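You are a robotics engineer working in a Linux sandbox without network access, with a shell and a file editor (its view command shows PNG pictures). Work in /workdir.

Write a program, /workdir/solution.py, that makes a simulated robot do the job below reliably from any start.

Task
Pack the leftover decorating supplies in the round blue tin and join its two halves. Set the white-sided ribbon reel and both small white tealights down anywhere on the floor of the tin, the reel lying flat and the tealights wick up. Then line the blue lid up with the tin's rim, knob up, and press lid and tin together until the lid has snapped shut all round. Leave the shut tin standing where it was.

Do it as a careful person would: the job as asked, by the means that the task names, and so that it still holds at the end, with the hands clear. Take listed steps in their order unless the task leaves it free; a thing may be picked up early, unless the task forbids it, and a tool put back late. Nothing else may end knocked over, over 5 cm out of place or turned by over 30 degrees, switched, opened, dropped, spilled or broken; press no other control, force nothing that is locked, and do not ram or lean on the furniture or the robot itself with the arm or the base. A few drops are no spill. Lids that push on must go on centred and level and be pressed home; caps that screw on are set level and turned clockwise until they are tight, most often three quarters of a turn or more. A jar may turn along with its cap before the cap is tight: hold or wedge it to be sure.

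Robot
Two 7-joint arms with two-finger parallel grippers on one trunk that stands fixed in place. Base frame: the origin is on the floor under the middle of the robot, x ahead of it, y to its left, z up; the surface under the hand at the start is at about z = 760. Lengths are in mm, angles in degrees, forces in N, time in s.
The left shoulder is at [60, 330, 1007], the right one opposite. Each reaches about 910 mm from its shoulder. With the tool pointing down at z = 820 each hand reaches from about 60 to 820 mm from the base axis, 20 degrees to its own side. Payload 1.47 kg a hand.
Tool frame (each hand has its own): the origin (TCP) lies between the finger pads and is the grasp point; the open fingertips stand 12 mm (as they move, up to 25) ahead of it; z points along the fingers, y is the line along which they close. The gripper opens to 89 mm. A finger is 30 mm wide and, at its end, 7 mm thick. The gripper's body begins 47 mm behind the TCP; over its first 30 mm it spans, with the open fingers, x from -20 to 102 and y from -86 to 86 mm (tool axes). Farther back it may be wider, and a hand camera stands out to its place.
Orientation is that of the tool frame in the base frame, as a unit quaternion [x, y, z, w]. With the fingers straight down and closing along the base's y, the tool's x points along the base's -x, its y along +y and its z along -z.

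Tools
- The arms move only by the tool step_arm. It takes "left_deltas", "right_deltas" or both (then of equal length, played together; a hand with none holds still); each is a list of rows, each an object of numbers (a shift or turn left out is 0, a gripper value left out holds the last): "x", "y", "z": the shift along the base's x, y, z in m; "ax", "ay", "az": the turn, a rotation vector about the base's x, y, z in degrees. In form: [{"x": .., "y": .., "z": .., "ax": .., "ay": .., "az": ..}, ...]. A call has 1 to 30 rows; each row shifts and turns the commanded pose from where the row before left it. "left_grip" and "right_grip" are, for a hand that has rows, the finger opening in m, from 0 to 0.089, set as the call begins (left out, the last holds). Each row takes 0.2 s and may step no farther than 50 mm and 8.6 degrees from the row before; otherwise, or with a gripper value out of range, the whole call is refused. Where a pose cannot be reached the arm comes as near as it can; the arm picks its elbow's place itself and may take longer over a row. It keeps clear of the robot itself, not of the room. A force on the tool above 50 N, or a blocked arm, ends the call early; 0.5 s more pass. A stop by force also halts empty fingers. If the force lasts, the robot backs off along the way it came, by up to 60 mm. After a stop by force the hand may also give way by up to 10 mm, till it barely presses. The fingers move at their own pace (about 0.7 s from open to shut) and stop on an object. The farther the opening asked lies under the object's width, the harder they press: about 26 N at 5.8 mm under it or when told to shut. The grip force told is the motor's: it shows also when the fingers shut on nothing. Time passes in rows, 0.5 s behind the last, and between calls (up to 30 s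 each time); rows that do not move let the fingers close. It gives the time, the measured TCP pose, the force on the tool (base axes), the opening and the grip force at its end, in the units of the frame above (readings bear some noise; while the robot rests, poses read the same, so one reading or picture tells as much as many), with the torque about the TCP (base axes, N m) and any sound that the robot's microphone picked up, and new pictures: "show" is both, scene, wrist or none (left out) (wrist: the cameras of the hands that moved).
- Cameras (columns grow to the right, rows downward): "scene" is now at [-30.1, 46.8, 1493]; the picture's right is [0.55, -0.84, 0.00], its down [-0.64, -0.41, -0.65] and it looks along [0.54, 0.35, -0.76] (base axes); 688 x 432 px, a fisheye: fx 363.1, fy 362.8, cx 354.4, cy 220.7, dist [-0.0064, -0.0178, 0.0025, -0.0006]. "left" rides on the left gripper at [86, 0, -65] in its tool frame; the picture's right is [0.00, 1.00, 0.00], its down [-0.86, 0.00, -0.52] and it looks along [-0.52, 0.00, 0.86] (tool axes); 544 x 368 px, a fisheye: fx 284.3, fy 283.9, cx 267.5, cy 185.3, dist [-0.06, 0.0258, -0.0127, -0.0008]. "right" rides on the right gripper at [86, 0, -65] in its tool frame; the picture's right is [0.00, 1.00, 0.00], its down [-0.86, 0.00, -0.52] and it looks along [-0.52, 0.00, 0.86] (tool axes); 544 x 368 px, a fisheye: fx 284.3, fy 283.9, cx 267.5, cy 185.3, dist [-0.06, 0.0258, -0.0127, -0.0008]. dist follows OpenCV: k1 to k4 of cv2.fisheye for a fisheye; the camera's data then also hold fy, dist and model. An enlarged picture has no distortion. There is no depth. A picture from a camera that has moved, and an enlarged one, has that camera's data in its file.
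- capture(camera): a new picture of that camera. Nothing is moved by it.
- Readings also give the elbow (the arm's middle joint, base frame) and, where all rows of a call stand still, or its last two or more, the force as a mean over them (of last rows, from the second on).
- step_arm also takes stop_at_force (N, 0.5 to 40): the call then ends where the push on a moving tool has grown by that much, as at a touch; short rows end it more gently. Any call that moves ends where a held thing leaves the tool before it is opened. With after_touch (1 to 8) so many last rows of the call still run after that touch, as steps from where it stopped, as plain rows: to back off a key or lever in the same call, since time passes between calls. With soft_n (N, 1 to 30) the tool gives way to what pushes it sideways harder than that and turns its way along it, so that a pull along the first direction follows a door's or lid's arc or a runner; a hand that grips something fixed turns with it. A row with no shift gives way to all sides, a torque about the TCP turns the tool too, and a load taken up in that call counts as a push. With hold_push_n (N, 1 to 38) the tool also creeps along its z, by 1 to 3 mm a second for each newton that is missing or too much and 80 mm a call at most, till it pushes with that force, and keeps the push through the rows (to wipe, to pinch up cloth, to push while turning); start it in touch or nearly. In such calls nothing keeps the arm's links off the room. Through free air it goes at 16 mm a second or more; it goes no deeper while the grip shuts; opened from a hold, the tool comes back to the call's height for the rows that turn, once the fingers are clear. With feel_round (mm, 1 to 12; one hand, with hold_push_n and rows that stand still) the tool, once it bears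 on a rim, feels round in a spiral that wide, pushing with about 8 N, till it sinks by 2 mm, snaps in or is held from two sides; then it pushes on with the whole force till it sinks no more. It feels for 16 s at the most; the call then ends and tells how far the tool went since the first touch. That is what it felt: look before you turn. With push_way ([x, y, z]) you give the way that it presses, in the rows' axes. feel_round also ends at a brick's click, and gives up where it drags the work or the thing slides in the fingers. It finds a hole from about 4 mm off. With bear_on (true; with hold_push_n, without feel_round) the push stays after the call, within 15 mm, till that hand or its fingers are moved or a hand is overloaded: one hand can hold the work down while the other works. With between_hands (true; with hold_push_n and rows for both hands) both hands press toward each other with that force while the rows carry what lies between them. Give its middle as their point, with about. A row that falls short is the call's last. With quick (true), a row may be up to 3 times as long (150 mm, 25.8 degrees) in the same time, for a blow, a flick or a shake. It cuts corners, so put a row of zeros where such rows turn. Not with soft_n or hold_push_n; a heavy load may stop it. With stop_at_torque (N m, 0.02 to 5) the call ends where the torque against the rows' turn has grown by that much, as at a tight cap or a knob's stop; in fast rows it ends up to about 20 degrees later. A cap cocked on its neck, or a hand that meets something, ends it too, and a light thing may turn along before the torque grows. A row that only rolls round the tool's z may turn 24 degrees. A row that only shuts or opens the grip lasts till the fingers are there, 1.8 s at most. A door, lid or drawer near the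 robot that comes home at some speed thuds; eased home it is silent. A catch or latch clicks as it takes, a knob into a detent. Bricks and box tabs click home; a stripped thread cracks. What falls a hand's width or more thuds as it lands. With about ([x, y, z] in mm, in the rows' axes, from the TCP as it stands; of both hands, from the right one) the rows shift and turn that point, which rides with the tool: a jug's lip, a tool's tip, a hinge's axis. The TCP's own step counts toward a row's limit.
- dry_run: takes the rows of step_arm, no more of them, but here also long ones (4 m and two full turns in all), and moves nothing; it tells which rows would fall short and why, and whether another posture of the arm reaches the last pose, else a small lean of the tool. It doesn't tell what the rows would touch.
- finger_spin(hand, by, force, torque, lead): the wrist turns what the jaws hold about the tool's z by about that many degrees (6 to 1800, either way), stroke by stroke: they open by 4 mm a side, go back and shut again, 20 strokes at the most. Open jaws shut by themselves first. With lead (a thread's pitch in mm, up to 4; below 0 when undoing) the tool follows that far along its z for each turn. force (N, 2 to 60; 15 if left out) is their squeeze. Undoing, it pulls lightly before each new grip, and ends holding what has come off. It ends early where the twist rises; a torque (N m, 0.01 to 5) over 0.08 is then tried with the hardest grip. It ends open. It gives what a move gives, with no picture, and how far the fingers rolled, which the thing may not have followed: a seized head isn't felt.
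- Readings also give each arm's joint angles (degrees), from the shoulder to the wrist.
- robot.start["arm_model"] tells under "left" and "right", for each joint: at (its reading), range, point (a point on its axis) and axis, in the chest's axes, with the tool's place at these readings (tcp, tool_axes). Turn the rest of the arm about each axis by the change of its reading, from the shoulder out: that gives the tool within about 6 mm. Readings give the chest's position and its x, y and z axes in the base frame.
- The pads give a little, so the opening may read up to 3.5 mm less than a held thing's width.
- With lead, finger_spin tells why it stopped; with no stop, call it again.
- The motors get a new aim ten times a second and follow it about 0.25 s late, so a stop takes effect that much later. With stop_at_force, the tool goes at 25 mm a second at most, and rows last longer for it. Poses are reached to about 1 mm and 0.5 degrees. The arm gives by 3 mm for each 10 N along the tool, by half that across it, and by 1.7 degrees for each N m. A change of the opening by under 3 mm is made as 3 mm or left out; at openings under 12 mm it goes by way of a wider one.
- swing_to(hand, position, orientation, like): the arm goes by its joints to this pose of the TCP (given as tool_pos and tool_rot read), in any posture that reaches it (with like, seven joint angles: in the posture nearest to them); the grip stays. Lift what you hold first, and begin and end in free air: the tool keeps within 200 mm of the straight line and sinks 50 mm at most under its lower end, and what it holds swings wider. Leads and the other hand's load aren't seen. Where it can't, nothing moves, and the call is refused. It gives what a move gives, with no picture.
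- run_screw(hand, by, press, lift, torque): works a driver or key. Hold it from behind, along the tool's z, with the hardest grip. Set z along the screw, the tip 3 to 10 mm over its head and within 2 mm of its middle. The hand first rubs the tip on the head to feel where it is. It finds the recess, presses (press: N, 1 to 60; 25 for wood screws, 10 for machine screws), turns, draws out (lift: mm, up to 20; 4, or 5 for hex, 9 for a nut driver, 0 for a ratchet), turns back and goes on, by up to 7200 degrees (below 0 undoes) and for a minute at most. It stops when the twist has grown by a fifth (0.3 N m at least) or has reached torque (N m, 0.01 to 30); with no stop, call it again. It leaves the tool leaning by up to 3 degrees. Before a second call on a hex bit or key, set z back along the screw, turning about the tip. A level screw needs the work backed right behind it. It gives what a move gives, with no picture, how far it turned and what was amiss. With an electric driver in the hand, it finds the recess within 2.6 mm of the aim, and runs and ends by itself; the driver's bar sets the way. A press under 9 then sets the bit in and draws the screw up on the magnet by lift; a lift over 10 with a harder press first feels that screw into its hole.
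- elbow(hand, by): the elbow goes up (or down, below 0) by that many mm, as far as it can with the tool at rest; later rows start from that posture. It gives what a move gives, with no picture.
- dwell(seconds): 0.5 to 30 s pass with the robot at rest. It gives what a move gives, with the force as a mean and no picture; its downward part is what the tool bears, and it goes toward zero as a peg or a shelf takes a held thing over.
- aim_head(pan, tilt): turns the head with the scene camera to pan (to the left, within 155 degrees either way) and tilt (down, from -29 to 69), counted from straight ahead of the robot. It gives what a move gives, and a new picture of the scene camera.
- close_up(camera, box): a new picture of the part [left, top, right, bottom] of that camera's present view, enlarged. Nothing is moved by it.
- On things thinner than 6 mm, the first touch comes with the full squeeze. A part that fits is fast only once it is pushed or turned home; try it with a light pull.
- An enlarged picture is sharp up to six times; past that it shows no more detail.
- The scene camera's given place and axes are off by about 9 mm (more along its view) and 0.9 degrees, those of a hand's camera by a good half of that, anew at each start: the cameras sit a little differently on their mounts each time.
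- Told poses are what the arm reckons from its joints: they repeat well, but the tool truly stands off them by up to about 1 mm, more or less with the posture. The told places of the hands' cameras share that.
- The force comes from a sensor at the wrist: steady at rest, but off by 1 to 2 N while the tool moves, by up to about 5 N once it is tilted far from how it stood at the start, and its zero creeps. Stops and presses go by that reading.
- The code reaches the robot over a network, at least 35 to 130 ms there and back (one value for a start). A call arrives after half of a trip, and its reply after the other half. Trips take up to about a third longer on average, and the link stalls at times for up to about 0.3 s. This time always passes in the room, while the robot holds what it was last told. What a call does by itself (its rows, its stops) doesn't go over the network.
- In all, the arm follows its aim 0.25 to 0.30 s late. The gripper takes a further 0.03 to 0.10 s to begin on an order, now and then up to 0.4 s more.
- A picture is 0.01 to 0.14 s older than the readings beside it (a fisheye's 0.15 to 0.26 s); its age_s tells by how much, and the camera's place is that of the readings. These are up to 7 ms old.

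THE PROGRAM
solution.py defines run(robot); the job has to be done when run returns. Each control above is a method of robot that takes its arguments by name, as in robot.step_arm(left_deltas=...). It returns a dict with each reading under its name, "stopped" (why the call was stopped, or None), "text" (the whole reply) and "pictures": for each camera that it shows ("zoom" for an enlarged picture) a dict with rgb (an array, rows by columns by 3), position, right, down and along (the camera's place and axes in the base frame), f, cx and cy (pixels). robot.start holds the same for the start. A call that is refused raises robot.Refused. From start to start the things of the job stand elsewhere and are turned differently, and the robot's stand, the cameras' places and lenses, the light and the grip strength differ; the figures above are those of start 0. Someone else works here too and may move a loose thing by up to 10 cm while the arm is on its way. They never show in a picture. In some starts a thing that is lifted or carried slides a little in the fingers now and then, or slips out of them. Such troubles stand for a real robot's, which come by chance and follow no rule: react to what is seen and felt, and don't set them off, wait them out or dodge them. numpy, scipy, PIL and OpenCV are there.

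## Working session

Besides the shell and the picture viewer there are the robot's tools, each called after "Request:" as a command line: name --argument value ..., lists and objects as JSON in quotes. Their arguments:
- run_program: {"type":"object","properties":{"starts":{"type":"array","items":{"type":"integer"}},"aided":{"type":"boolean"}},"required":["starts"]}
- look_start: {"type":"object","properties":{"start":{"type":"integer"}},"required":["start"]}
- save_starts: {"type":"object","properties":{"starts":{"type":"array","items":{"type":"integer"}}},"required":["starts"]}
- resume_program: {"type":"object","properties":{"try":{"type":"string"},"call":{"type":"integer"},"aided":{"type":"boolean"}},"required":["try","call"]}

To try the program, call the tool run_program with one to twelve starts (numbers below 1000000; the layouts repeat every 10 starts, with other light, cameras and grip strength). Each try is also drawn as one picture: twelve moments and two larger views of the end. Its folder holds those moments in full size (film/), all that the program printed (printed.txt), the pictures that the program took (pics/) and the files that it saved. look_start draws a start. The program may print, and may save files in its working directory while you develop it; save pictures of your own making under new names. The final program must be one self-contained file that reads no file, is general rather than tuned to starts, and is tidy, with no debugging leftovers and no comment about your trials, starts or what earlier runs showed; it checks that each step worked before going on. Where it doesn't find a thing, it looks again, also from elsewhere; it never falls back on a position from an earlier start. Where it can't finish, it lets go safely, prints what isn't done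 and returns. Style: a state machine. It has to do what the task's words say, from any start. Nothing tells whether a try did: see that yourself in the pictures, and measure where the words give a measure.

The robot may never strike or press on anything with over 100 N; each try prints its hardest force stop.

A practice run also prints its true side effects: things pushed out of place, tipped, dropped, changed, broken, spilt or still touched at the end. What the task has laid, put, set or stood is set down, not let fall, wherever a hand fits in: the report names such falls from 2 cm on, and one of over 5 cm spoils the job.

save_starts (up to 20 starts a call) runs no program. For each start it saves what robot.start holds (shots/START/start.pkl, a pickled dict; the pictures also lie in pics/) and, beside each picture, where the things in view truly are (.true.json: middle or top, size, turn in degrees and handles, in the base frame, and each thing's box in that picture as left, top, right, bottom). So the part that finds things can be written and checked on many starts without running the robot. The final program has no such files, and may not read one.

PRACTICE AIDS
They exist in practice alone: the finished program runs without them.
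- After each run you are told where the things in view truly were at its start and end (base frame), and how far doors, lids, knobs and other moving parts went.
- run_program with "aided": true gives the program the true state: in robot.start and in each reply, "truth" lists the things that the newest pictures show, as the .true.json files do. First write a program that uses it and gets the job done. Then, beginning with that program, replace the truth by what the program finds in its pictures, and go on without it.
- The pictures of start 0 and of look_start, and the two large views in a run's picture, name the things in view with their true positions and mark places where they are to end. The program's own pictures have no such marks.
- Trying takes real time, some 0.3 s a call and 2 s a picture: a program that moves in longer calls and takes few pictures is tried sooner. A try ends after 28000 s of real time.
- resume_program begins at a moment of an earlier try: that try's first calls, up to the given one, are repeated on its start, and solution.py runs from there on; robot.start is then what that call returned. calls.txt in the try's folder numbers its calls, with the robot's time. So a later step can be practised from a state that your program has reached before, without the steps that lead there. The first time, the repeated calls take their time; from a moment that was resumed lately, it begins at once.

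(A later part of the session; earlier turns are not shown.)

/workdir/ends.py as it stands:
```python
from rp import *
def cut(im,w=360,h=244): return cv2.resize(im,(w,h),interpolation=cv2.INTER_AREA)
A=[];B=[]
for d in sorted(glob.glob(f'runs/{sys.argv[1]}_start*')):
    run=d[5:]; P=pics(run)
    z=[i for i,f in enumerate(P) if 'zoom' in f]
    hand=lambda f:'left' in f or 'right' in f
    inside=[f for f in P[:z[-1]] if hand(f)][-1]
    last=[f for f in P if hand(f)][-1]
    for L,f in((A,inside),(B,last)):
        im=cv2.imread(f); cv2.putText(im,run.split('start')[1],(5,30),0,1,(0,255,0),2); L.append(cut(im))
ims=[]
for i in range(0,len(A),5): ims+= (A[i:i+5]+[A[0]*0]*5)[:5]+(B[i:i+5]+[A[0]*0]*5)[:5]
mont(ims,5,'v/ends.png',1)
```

View /workdir/v/a.png

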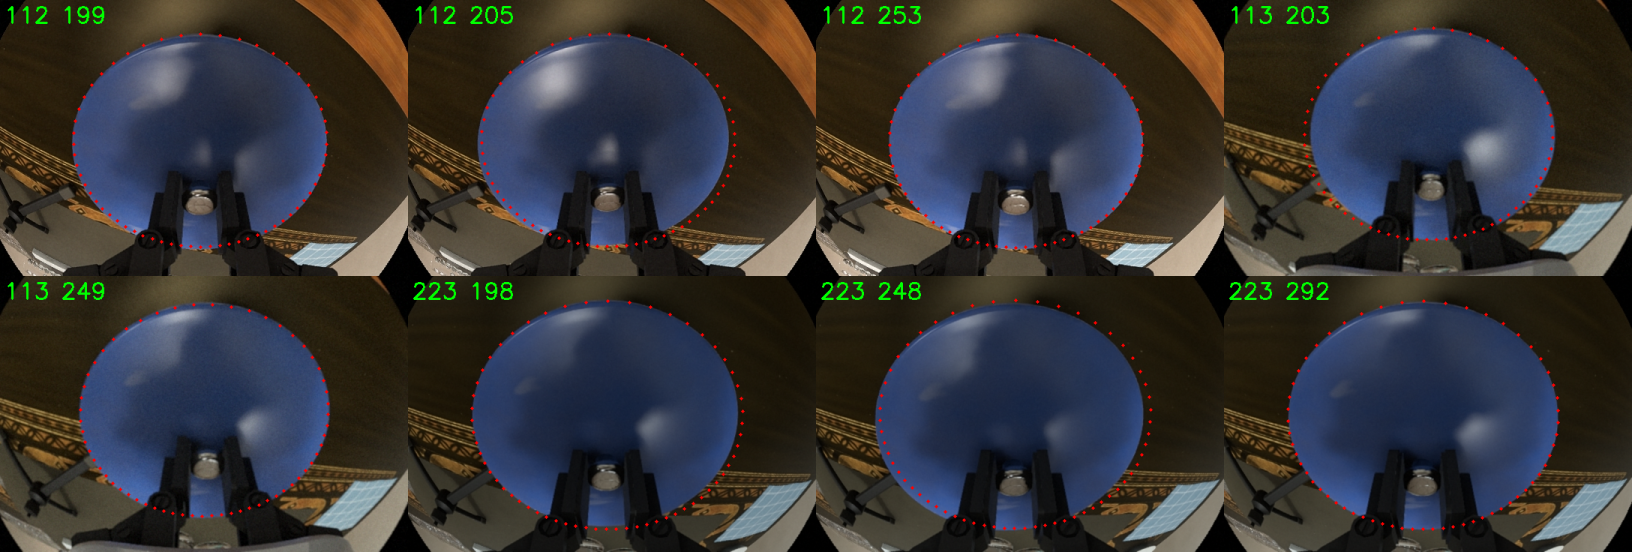

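View /workdir/v/ends.png

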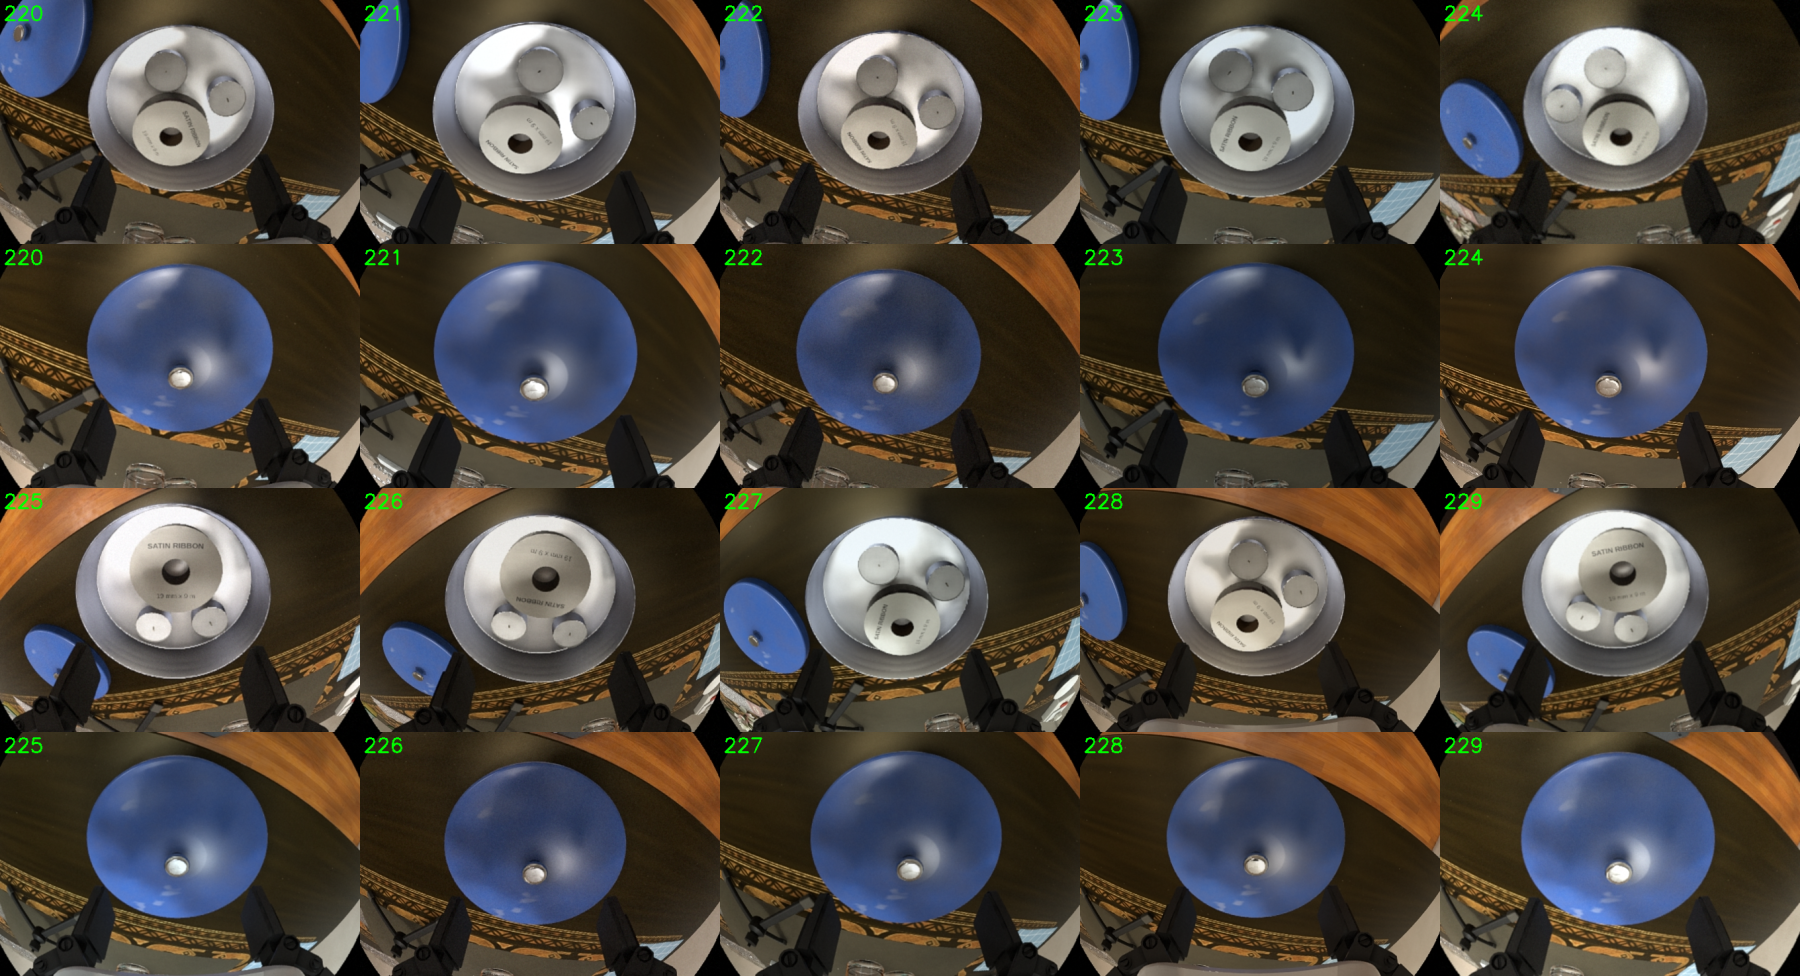

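Request:
run_program --starts '[7310,48261,90532,135793,264104,377715,502846,618337,741958,896069]' --aided false

```text
start 7310: the program ran to its end; ended at 381 s after 217 calls; force stops 0; side effects: none; picture: runs/034_start7310/film.png
truly, at the start (base frame, mm): ribbon reel middle [361.0, 430.0, 771.0], turned 94.0 degrees; craft tin top [495.0, 60.0, 764.0], turned -82.0 degrees; tealight middle [534.0, 462.0, 768.0], turned -170.0 degrees; tealight middle [598.0, -88.0, 768.0], turned -87.0 degrees; craft tin middle [495.0, 60.0, 785.0], turned -82.0 degrees; lid middle [460.0, -140.0, 777.0], turned -90.0 degrees; table tripod middle [664.0, -116.0, 827.0], turned 8.0 degrees; tripod leg middle [621.0, -59.0, 786.0], turned to -0.0 degrees (shut 0.0, open 62.0); tripod leg middle [637.0, -182.0, 786.0], turned to -0.0 degrees (shut 0.0, open 62.0); tripod leg middle [736.0, -106.0, 786.0], turned to -0.0 degrees (shut 0.0, open 62.0); polishing cloth middle [678.0, 483.0, 761.0], its own corners [[571.0, 580.0, 761.0], [579.0, 382.0, 761.0], [778.0, 390.0, 761.0], [770.0, 587.0, 761.0]], 100% lying open; medium vase middle [829.0, 188.0, 856.0], turned -90.0 degrees; tall vase middle [794.0, 97.0, 873.0], turned -90.0 degrees
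truly, at the end (base frame, mm): ribbon reel middle [520.0, 58.0, 775.0], turned 57.0 degrees; craft tin top [493.0, 58.0, 764.0], turned -82.0 degrees; tealight middle [456.0, 28.0, 772.0], turned 179.0 degrees; tealight middle [459.0, 87.0, 772.0], turned 26.0 degrees; craft tin middle [493.0, 58.0, 785.0], turned -82.0 degrees; polishing cloth middle [678.0, 483.0, 761.0], its own corners [[571.0, 580.0, 761.0], [579.0, 382.0, 761.0], [778.0, 390.0, 761.0], [770.0, 587.0, 761.0]], 100% lying open; lid middle [493.0, 58.0, 813.0], turned -74.0 degrees; tripod leg middle [637.0, -182.0, 786.0], turned to -0.0 degrees (shut 0.0, open 62.0); border sticker pack middle [681.0, -559.0, 765.0], turned -126.0 degrees
truly, parts that move: tripod leg turns from 0 (shut) to 62 (open) degrees: -0 at the start, -0 to -0 on the way, -0 at the end; tripod leg turns from 0 (shut) to 62 (open) degrees: -0 at the start, -0 to -0 on the way, -0 at the end; tripod leg turns from 0 (shut) to 62 (open) degrees: -0 at the start, -0 to -0 on the way, -0 at the end; tripod leg turns from 0 (shut) to 62 (open) degrees: -0 at the start, -0 to -0 on the way, -0 at the end
the reel is no longer to be seen at [361. 430.]
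the reel lies at [398. 375. 759.], tilted by 0 degrees
took the reel at [398. 375.]
set the reel down at [522.  60.]
took the tealight at [598. -88.]
set the tealight down at [458.  91.]
took the tealight at [534. 461.]
set the tealight down at [459.  29.]
took the lid at [ 460. -140.]
Done: the reel and both tealights are in the tin, and its lid has snapped shut.

start 48261: the program ran to its end; ended at 571 s after 321 calls; force stops 0; side effects: none; picture: runs/034_start48261/film.png
truly, at the start (base frame, mm): ribbon reel middle [332.0, 281.0, 771.0], turned -90.0 degrees; craft tin top [456.0, 97.0, 764.0], turned 1.0 degrees; tealight middle [516.0, 331.0, 768.0], turned -102.0 degrees; tealight middle [585.0, -82.0, 768.0], turned 106.0 degrees; craft tin middle [456.0, 97.0, 785.0], turned 1.0 degrees; lid middle [460.0, -140.0, 777.0], turned -90.0 degrees; tripod leg middle [621.0, -59.0, 786.0], turned to -0.0 degrees (shut 0.0, open 62.0); table tripod middle [664.0, -116.0, 827.0], turned 8.0 degrees; tripod leg middle [637.0, -182.0, 786.0], turned to -0.0 degrees (shut 0.0, open 62.0); tripod leg middle [736.0, -106.0, 786.0], turned to -0.0 degrees (shut 0.0, open 62.0); polishing cloth middle [678.0, 483.0, 761.0], its own corners [[571.0, 580.0, 761.0], [579.0, 382.0, 761.0], [778.0, 390.0, 761.0], [770.0, 587.0, 761.0]], 100% lying open; tall vase middle [794.0, 97.0, 873.0], turned -90.0 degrees; medium vase middle [829.0, 188.0, 856.0], turned -90.0 degrees
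truly, at the end (base frame, mm): ribbon reel middle [482.0, 95.0, 775.0], turned -91.0 degrees; craft tin top [455.0, 95.0, 764.0], turned 1.0 degrees; tealight middle [423.0, 68.0, 772.0], turned -80.0 degrees; craft tin middle [455.0, 95.0, 785.0], turned 1.0 degrees; lid middle [455.0, 95.0, 813.0], turned -66.0 degrees; polishing cloth middle [678.0, 483.0, 761.0], its own corners [[571.0, 580.0, 761.0], [579.0, 382.0, 761.0], [778.0, 390.0, 761.0], [770.0, 587.0, 761.0]], 100% lying open; tripod leg middle [637.0, -182.0, 786.0], turned to -0.0 degrees (shut 0.0, open 62.0); border sticker pack middle [681.0, -559.0, 765.0], turned -126.0 degrees
truly, parts that move: tripod leg turns from 0 (shut) to 62 (open) degrees: -0 at the start, -0 to -0 on the way, -0 at the end; tripod leg turns from 0 (shut) to 62 (open) degrees: -0 at the start, -0 to -0 on the way, -0 at the end; tripod leg turns from 0 (shut) to 62 (open) degrees: -0 at the start, -0 to -0 on the way, -0 at the end; tripod leg turns from 0 (shut) to 62 (open) degrees: -0 at the start, -0 to -0 on the way, -0 at the end
the reel is no longer to be seen at [332. 281.]
the reel lies at [348. 196. 760.], tilted by 1 degrees
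took the reel at [348. 196.]
set the reel down at [483.  97.]
took the tealight at [515. 330.]
set_down: the tealight slipped out of the fingers
the tealight lies at [518. 323. 757.], tilted by 1 degrees
took the tealight at [518. 323.]
set the tealight down at [424.  70.]
took the tealight at [585. -83.]
set the tealight down at [419. 128.]
took the lid at [ 461. -141.]
line_up: the lid has shifted in the fingers
took the lid at [ 462. -142.]
line_up: the lid has shifted in the fingers
took the lid at [ 462. -142.]
Done: the reel and both tealights are in the tin, and its lid has snapped shut.

start 90532: the program ran to its end; ended at 371 s after 209 calls; force stops 0; side effects: none; picture: runs/034_start90532/film.png
truly, at the start (base frame, mm): ribbon reel middle [539.0, 423.0, 771.0], turned -90.0 degrees; craft tin top [494.0, 95.0, 764.0], turned -111.0 degrees; tealight middle [456.0, 243.0, 768.0], turned 81.0 degrees; tealight middle [649.0, -117.0, 768.0], turned -101.0 degrees; craft tin middle [494.0, 95.0, 785.0], turned -111.0 degrees; lid middle [510.0, -140.0, 777.0], turned -90.0 degrees; tripod leg middle [671.0, -59.0, 786.0], turned to -0.0 degrees (shut 0.0, open 62.0); table tripod middle [714.0, -116.0, 827.0], turned 8.0 degrees; tripod leg middle [687.0, -182.0, 786.0], turned to -0.0 degrees (shut 0.0, open 62.0); tripod leg middle [786.0, -106.0, 786.0], turned to -0.0 degrees (shut 0.0, open 62.0)
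truly, at the end (base frame, mm): ribbon reel middle [520.0, 94.0, 775.0], turned -141.0 degrees; craft tin top [493.0, 94.0, 764.0], turned -111.0 degrees; tealight middle [454.0, 109.0, 772.0], turned 24.0 degrees; tealight middle [468.0, 48.0, 772.0], turned 139.0 degrees; craft tin middle [493.0, 94.0, 785.0], turned -111.0 degrees; lid middle [493.0, 94.0, 813.0], turned -69.0 degrees
truly, parts that move: tripod leg turns from 0 (shut) to 62 (open) degrees: -0 at the start, -0 to -0 on the way, -0 at the end; tripod leg turns from 0 (shut) to 62 (open) degrees: -0 at the start, -0 to -0 on the way, -0 at the end; tripod leg turns from 0 (shut) to 62 (open) degrees: -0 at the start, -0 to -0 on the way, -0 at the end; tripod leg turns from 0 (shut) to 62 (open) degrees: -0 at the start, -0 to -0 on the way, -0 at the end
the reel is no longer to be seen at [540. 422.]
the reel lies at [502. 511. 760.], tilted by 0 degrees
took the reel at [502. 511.]
set the reel down at [522.  94.]
took the tealight at [ 649. -117.]
set the tealight down at [467.  47.]
took the tealight at [456. 242.]
set the tealight down at [455. 110.]
took the lid at [ 510. -140.]
Done: the reel and both tealights are in the tin, and its lid has snapped shut.

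start 135793: the program ran to its end; ended at 313 s after 179 calls; force stops 0; side effects: none; picture: runs/034_start135793/film.png
truly, at the start (base frame, mm): ribbon reel middle [402.0, 129.0, 771.0], turned 175.0 degrees; craft tin top [540.0, -20.0, 764.0], turned -90.0 degrees; tealight middle [601.0, 122.0, 768.0], turned -94.0 degrees; tealight middle [682.0, -61.0, 768.0], turned -7.0 degrees; craft tin middle [540.0, -20.0, 785.0], turned -90.0 degrees; lid middle [510.0, -240.0, 777.0], turned -90.0 degrees; tripod leg middle [671.0, -159.0, 786.0], turned to -0.0 degrees (shut 0.0, open 62.0); table tripod middle [714.0, -216.0, 827.0], turned 8.0 degrees; tripod leg middle [687.0, -282.0, 786.0], turned to -0.0 degrees (shut 0.0, open 62.0); tripod leg middle [786.0, -206.0, 786.0], turned to -0.0 degrees (shut 0.0, open 62.0); polishing cloth middle [728.0, 383.0, 761.0], its own corners [[621.0, 480.0, 761.0], [629.0, 282.0, 761.0], [828.0, 290.0, 761.0], [820.0, 487.0, 761.0]], 100% lying open
truly, at the end (base frame, mm): ribbon reel middle [565.0, -21.0, 775.0], turned 170.0 degrees; craft tin top [538.0, -20.0, 764.0], turned -90.0 degrees; tealight middle [502.0, -41.0, 772.0], turned -61.0 degrees; tealight middle [516.0, 22.0, 772.0], turned -44.0 degrees; craft tin middle [538.0, -20.0, 785.0], turned -90.0 degrees; tripod leg middle [687.0, -282.0, 786.0], turned to -0.0 degrees (shut 0.0, open 62.0)
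truly, parts that move: tripod leg turns from 0 (shut) to 62 (open) degrees: -0 at the start, -0 to -0 on the way, -0 at the end; tripod leg turns from 0 (shut) to 62 (open) degrees: -0 at the start, -0 to -0 on the way, -0 at the end; tripod leg turns from 0 (shut) to 62 (open) degrees: -0 at the start, -0 to -0 on the way, -0 at the end; tripod leg turns from 0 (shut) to 62 (open) degrees: -0 at the start, -0 to -0 on the way, -0 at the end
took the reel at [402. 129.]
set the reel down at [567. -20.]
took the tealight at [600. 121.]
set the tealight down at [504. -41.]
took the tealight at [679. -62.]
set the tealight down at [516.  21.]
took the lid at [ 508. -240.]
Done: the reel and both tealights are in the tin, and its lid has snapped shut.

start 264104: the program ran to its end; ended at 431 s after 250 calls; force stops 0; side effects: none; picture: runs/034_start264104/film.png
truly, at the start (base frame, mm): ribbon reel middle [441.0, 322.0, 771.0], turned 176.0 degrees; craft tin top [563.0, 24.0, 764.0], turned 63.0 degrees; tealight middle [600.0, 249.0, 768.0], turned 177.0 degrees; tealight middle [728.0, 36.0, 768.0], turned -86.0 degrees; craft tin middle [563.0, 24.0, 785.0], turned 63.0 degrees; lid middle [560.0, -190.0, 777.0], turned -90.0 degrees; tripod leg middle [721.0, -109.0, 786.0], turned to -0.0 degrees (shut 0.0, open 62.0); table tripod middle [764.0, -166.0, 827.0], turned 8.0 degrees; tripod leg middle [737.0, -232.0, 786.0], turned to -0.0 degrees (shut 0.0, open 62.0); tripod leg middle [836.0, -156.0, 786.0], turned to -0.0 degrees (shut 0.0, open 62.0)
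truly, at the end (base frame, mm): ribbon reel middle [588.0, 22.0, 775.0], turned 148.0 degrees; craft tin top [561.0, 22.0, 764.0], turned 63.0 degrees; tealight middle [530.0, -4.0, 772.0], turned -153.0 degrees; tealight middle [529.0, 61.0, 772.0], turned 51.0 degrees; craft tin middle [561.0, 22.0, 785.0], turned 63.0 degrees
truly, parts that move: tripod leg turns from 0 (shut) to 62 (open) degrees: -0 at the start, -0 to -0 on the way, -0 at the end; tripod leg turns from 0 (shut) to 62 (open) degrees: -0 at the start, -0 to -0 on the way, -0 at the end; tripod leg turns from 0 (shut) to 62 (open) degrees: -0 at the start, -0 to -0 on the way, -0 at the end; tripod leg turns from 0 (shut) to 62 (open) degrees: -0 at the start, -0 to -0 on the way, -0 at the end
took the reel at [441. 322.]
set the reel down at [590.  24.]
took the tealight at [599. 248.]
set the tealight down at [531.  -3.]
took the tealight at [726.  36.]
set the tealight down at [532.  61.]
took the lid at [ 560. -190.]
line_up: the lid slipped out of the fingers
the lid lies at [ 560. -193.  759.], tilted by 0 degrees
took the lid at [ 560. -193.]
line_up: the lid has shifted in the fingers
took the lid at [ 560. -190.]
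Done: the reel and both tealights are in the tin, and its lid has snapped shut.

start 377715: the program ran to its end; ended at 312 s after 178 calls; force stops 0; side effects: none; picture: runs/034_start377715/film.png
truly, at the start (base frame, mm): ribbon reel middle [496.0, 182.0, 771.0], turned 92.0 degrees; craft tin top [449.0, -17.0, 764.0], turned 37.0 degrees; tealight middle [372.0, 259.0, 768.0], turned 13.0 degrees; tealight middle [636.0, 69.0, 768.0], turned -10.0 degrees; craft tin middle [449.0, -17.0, 785.0], turned 37.0 degrees; lid middle [510.0, -240.0, 777.0], turned -90.0 degrees; tripod leg middle [671.0, -159.0, 786.0], turned to -0.0 degrees (shut 0.0, open 62.0); table tripod middle [714.0, -216.0, 827.0], turned 8.0 degrees; tripod leg middle [687.0, -282.0, 786.0], turned to -0.0 degrees (shut 0.0, open 62.0)
truly, at the end (base frame, mm): ribbon reel middle [423.0, -6.0, 775.0], turned 52.0 degrees; craft tin top [447.0, -19.0, 764.0], turned 37.0 degrees; tealight middle [490.0, -12.0, 772.0], turned 20.0 degrees; tealight middle [428.0, -70.0, 772.0], turned 69.0 degrees; craft tin middle [447.0, -19.0, 785.0], turned 37.0 degrees; tripod leg middle [687.0, -282.0, 786.0], turned to -0.0 degrees (shut 0.0, open 62.0)
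truly, parts that move: tripod leg turns from 0 (shut) to 62 (open) degrees: -0 at the start, -0 to -0 on the way, -0 at the end; tripod leg turns from 0 (shut) to 62 (open) degrees: -0 at the start, -0 to -0 on the way, -0 at the end; tripod leg turns from 0 (shut) to 62 (open) degrees: -0 at the start, -0 to -0 on the way, -0 at the end; tripod leg turns from 0 (shut) to 62 (open) degrees: -0 at the start, -0 to -0 on the way, -0 at the end
took the reel at [496. 182.]
set the reel down at [426.  -4.]
took the tealight at [372. 258.]
set the tealight down at [491. -10.]
took the tealight at [636.  68.]
set the tealight down at [431. -68.]
took the lid at [ 509. -241.]
Done: the reel and both tealights are in the tin, and its lid has snapped shut.

start 502846: the program ran to its end; ended at 310 s after 180 calls; force stops 0; side effects: none; picture: runs/034_start502846/film.png
truly, at the start (base frame, mm): ribbon reel middle [466.0, 245.0, 771.0], turned -90.0 degrees; craft tin top [462.0, -18.0, 764.0], turned 36.0 degrees; tealight middle [571.0, 232.0, 768.0], turned -15.0 degrees; tealight middle [645.0, -249.0, 768.0], turned -164.0 degrees; craft tin middle [462.0, -18.0, 785.0], turned 36.0 degrees; lid middle [510.0, -240.0, 777.0], turned -90.0 degrees; tripod leg middle [671.0, -159.0, 786.0], turned to -0.0 degrees (shut 0.0, open 62.0); table tripod middle [714.0, -216.0, 827.0], turned 8.0 degrees
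truly, at the end (base frame, mm): ribbon reel middle [437.0, -5.0, 775.0], turned -121.0 degrees; craft tin top [460.0, -20.0, 764.0], turned 36.0 degrees; tealight middle [504.0, -13.0, 772.0], turned -20.0 degrees; tealight middle [469.0, -64.0, 772.0], turned 129.0 degrees; craft tin middle [460.0, -20.0, 785.0], turned 36.0 degrees; tripod leg middle [687.0, -282.0, 786.0], turned to -0.0 degrees (shut 0.0, open 62.0)
truly, parts that move: tripod leg turns from 0 (shut) to 62 (open) degrees: -0 at the start, -0 to -0 on the way, -0 at the end; tripod leg turns from 0 (shut) to 62 (open) degrees: -0 at the start, -0 to -0 on the way, -0 at the end; tripod leg turns from 0 (shut) to 62 (open) degrees: -0 at the start, -0 to -0 on the way, -0 at the end; tripod leg turns from 0 (shut) to 62 (open) degrees: -0 at the start, -0 to -0 on the way, -0 at the end
took the reel at [466. 245.]
set the reel down at [439.  -4.]
took the tealight at [570. 231.]
set the tealight down at [504. -11.]
took the tealight at [ 645. -249.]
set the tealight down at [471. -65.]
took the lid at [ 511. -240.]
Done: the reel and both tealights are in the tin, and its lid has snapped shut.

start 618337: the program ran to its end; ended at 314 s after 176 calls; force stops 0; side effects: none; picture: runs/034_start618337/film.png
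truly, at the start (base frame, mm): ribbon reel middle [485.0, 347.0, 771.0], turned -173.0 degrees; craft tin top [508.0, 22.0, 764.0], turned 2.0 degrees; tealight middle [599.0, 220.0, 768.0], turned -88.0 degrees; tealight middle [670.0, -50.0, 768.0], turned -90.0 degrees; craft tin middle [508.0, 22.0, 785.0], turned 2.0 degrees; lid middle [510.0, -190.0, 777.0], turned -90.0 degrees; tripod leg middle [671.0, -109.0, 786.0], turned to -0.0 degrees (shut 0.0, open 62.0); table tripod middle [714.0, -166.0, 827.0], turned 8.0 degrees; tripod leg middle [687.0, -232.0, 786.0], turned to -0.0 degrees (shut 0.0, open 62.0); tripod leg middle [786.0, -156.0, 786.0], turned to -0.0 degrees (shut 0.0, open 62.0)
truly, at the end (base frame, mm): ribbon reel middle [533.0, 21.0, 775.0], turned 150.0 degrees; craft tin top [507.0, 21.0, 764.0], turned 2.0 degrees; tealight middle [476.0, -5.0, 772.0], turned -51.0 degrees; tealight middle [476.0, 48.0, 772.0], turned 5.0 degrees; craft tin middle [507.0, 21.0, 785.0], turned 2.0 degrees
truly, parts that move: tripod leg turns from 0 (shut) to 62 (open) degrees: -0 at the start, -0 to -0 on the way, -0 at the end; tripod leg turns from 0 (shut) to 62 (open) degrees: -0 at the start, -0 to -0 on the way, -0 at the end; tripod leg turns from 0 (shut) to 62 (open) degrees: -0 at the start, -0 to -0 on the way, -0 at the end; tripod leg turns from 0 (shut) to 62 (open) degrees: -0 at the start, -0 to -0 on the way, -0 at the end
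took the reel at [484. 347.]
set the reel down at [535.  22.]
took the tealight at [669. -50.]
set the tealight down at [476.  50.]
took the tealight at [597. 219.]
set the tealight down at [476.  -4.]
took the lid at [ 510. -190.]
Done: the reel and both tealights are in the tin, and its lid has snapped shut.

start 741958: the program ran to its end; ended at 320 s after 180 calls; force stops 0; side effects: none; picture: runs/034_start741958/film.png
truly, at the start (base frame, mm): ribbon reel middle [500.0, 359.0, 771.0], turned -87.0 degrees; craft tin top [486.0, 11.0, 764.0], turned -89.0 degrees; tealight middle [546.0, 259.0, 768.0], turned 81.0 degrees; tealight middle [700.0, -269.0, 768.0], turned -91.0 degrees; craft tin middle [486.0, 11.0, 785.0], turned -89.0 degrees; lid middle [560.0, -240.0, 777.0], turned -90.0 degrees; tripod leg middle [721.0, -159.0, 786.0], turned to -0.0 degrees (shut 0.0, open 62.0); table tripod middle [764.0, -216.0, 827.0], turned 8.0 degrees; tripod leg middle [737.0, -282.0, 786.0], turned to -0.0 degrees (shut 0.0, open 62.0)
truly, at the end (base frame, mm): ribbon reel middle [511.0, 10.0, 775.0], turned -126.0 degrees; craft tin top [484.0, 12.0, 764.0], turned -90.0 degrees; tealight middle [449.0, -8.0, 772.0], turned 99.0 degrees; craft tin middle [484.0, 12.0, 785.0], turned -90.0 degrees
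truly, parts that move: tripod leg turns from 0 (shut) to 62 (open) degrees: -0 at the start, -0 to -0 on the way, -0 at the end; tripod leg turns from 0 (shut) to 62 (open) degrees: -0 at the start, -0 to -0 on the way, -0 at the end; tripod leg turns from 0 (shut) to 62 (open) degrees: -0 at the start, -0 to -0 on the way, -0 at the end; tripod leg turns from 0 (shut) to 62 (open) degrees: -0 at the start, -0 to -0 on the way, -0 at the end
took the reel at [500. 359.]
set the reel down at [513.  11.]
took the tealight at [545. 259.]
set the tealight down at [450. -10.]
took the tealight at [ 701. -268.]
set the tealight down at [456.  48.]
took the lid at [ 561. -239.]
Done: the reel and both tealights are in the tin, and its lid has snapped shut.

start 896069: the program ran to its end; ended at 352 s after 211 calls; force stops 0; side effects: none; picture: runs/034_start896069/film.png
truly, at the start (base frame, mm): ribbon reel middle [359.0, 168.0, 771.0], turned 91.0 degrees; craft tin top [412.0, -18.0, 764.0], turned 106.0 degrees; tealight middle [475.0, 298.0, 768.0], turned 169.0 degrees; tealight middle [599.0, 79.0, 768.0], turned 12.0 degrees; craft tin middle [412.0, -18.0, 785.0], turned 106.0 degrees; lid middle [460.0, -240.0, 777.0], turned -90.0 degrees; tripod leg middle [621.0, -159.0, 786.0], turned to -0.0 degrees (shut 0.0, open 62.0); table tripod middle [664.0, -216.0, 827.0], turned 8.0 degrees; polishing cloth middle [678.0, 383.0, 761.0], its own corners [[571.0, 480.0, 761.0], [579.0, 282.0, 761.0], [778.0, 290.0, 761.0], [770.0, 487.0, 761.0]], 100% lying open; tripod leg middle [637.0, -282.0, 786.0], turned to -0.0 degrees (shut 0.0, open 62.0)
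truly, at the end (base frame, mm): ribbon reel middle [389.0, -3.0, 775.0], turned 76.0 degrees; craft tin top [409.0, -21.0, 764.0], turned 106.0 degrees; tealight middle [450.0, -28.0, 772.0], turned 150.0 degrees; tealight middle [391.0, -72.0, 772.0], turned 88.0 degrees; craft tin middle [409.0, -21.0, 785.0], turned 106.0 degrees; tripod leg middle [637.0, -282.0, 786.0], turned to -0.0 degrees (shut 0.0, open 62.0); polishing cloth middle [678.0, 383.0, 761.0], its own corners [[571.0, 480.0, 761.0], [579.0, 282.0, 761.0], [778.0, 290.0, 761.0], [770.0, 487.0, 761.0]], 100% lying open; table tripod middle [664.0, -216.0, 827.0], turned 8.0 degrees; tripod leg middle [621.0, -159.0, 786.0], turned to -0.0 degrees (shut 0.0, open 62.0); lid middle [409.0, -21.0, 813.0], turned -62.0 degrees
truly, parts that move: tripod leg turns from 0 (shut) to 62 (open) degrees: -0 at the start, -0 to -0 on the way, -0 at the end; tripod leg turns from 0 (shut) to 62 (open) degrees: -0 at the start, -0 to -0 on the way, -0 at the end; tripod leg turns from 0 (shut) to 62 (open) degrees: -0 at the start, -0 to -0 on the way, -0 at the end
took the reel at [358. 169.]
set the reel down at [391.  -1.]
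the tealight is no longer to be seen at [474. 298.]
the tealight lies at [503. 243. 758.], tilted by 1 degrees
took the tealight at [503. 243.]
set the tealight down at [453. -25.]
took the tealight at [597.  79.]
set the tealight down at [393. -69.]
took the lid at [ 460. -240.]
Done: the reel and both tealights are in the tin, and its lid has snapped shut.
```

```bash
cd /workdir && python ends.py 034 && cmp solution.py runs/034_start896069/solution.py && cmp solution.py runs/031_start104/solution.py && echo "same file as tried" && grep -c -i -E "truth|open\(|Logged|pickle|imwrite" solution.py
for k in "slipped out" "has shifted" "stopped .* over its seat" "no longer" "^Done"; do echo "$k: tries $(grep -l -E "$k" runs/03[1-4]_*/printed.txt | wc -l)"; done; grep -h "slipped out" runs/03[1-4]_*/printed.txt | sort | uniq -c
```

```text
same file as tried
0
slipped out: tries 4
has shifted: tries 5
stopped .* over its seat: tries 1
no longer: tries 10
^Done: tries 32
      1 line_up: the lid slipped out of the fingers
      1 set_down: the reel slipped out of the fingers
      2 set_down: the tealight slipped out of the fingers
```

View /workdir/v/ends.png

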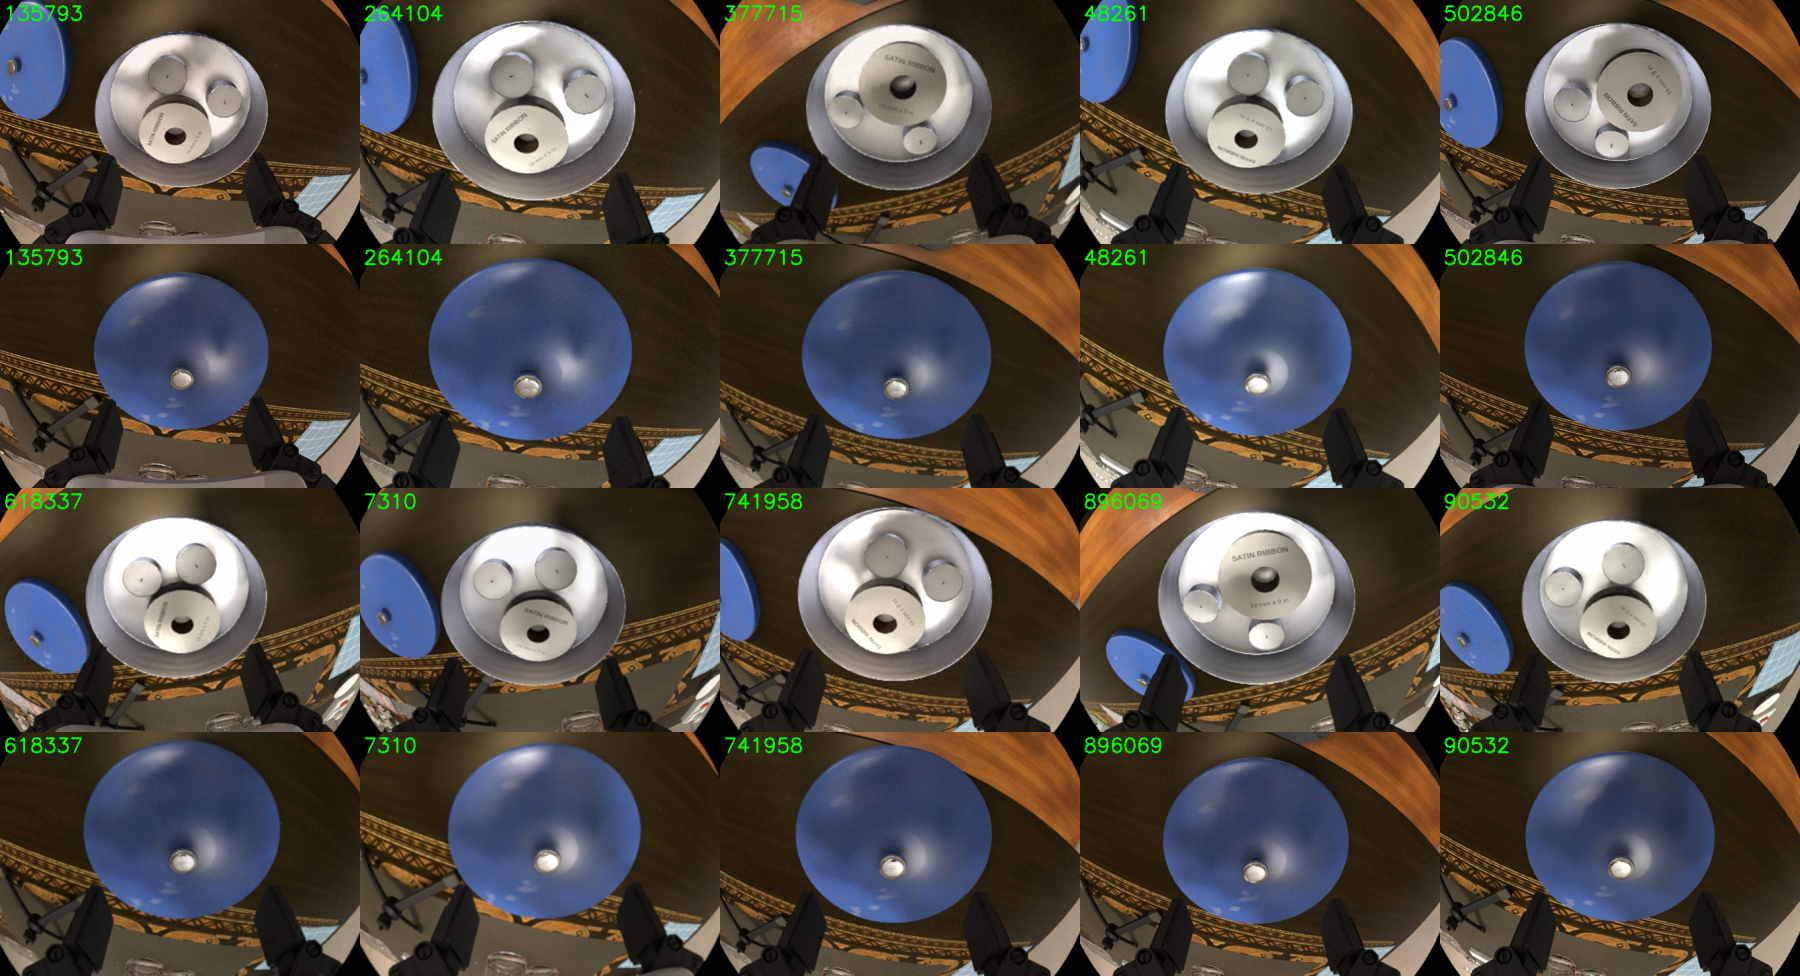

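```bash
cd /workdir && python ends.py 031 && python -c "
import cv2; im=cv2.imread('v/ends.png'); cv2.imwrite('v/ends031.png', im[:, :720])"
```

```text
(no output)
```

View /workdir/v/ends031.png

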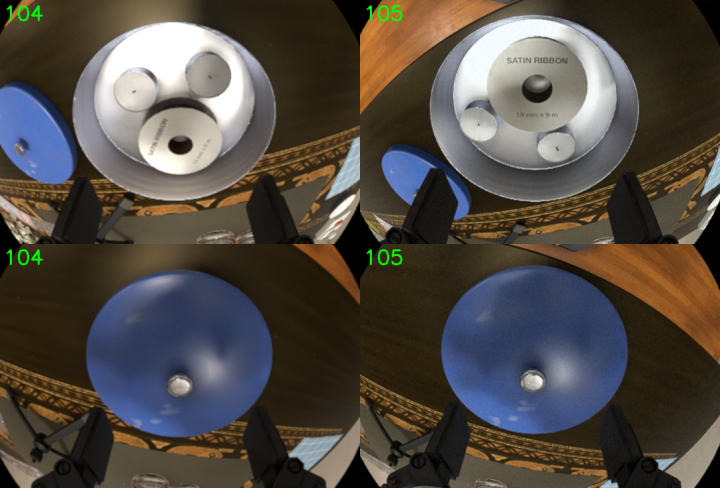

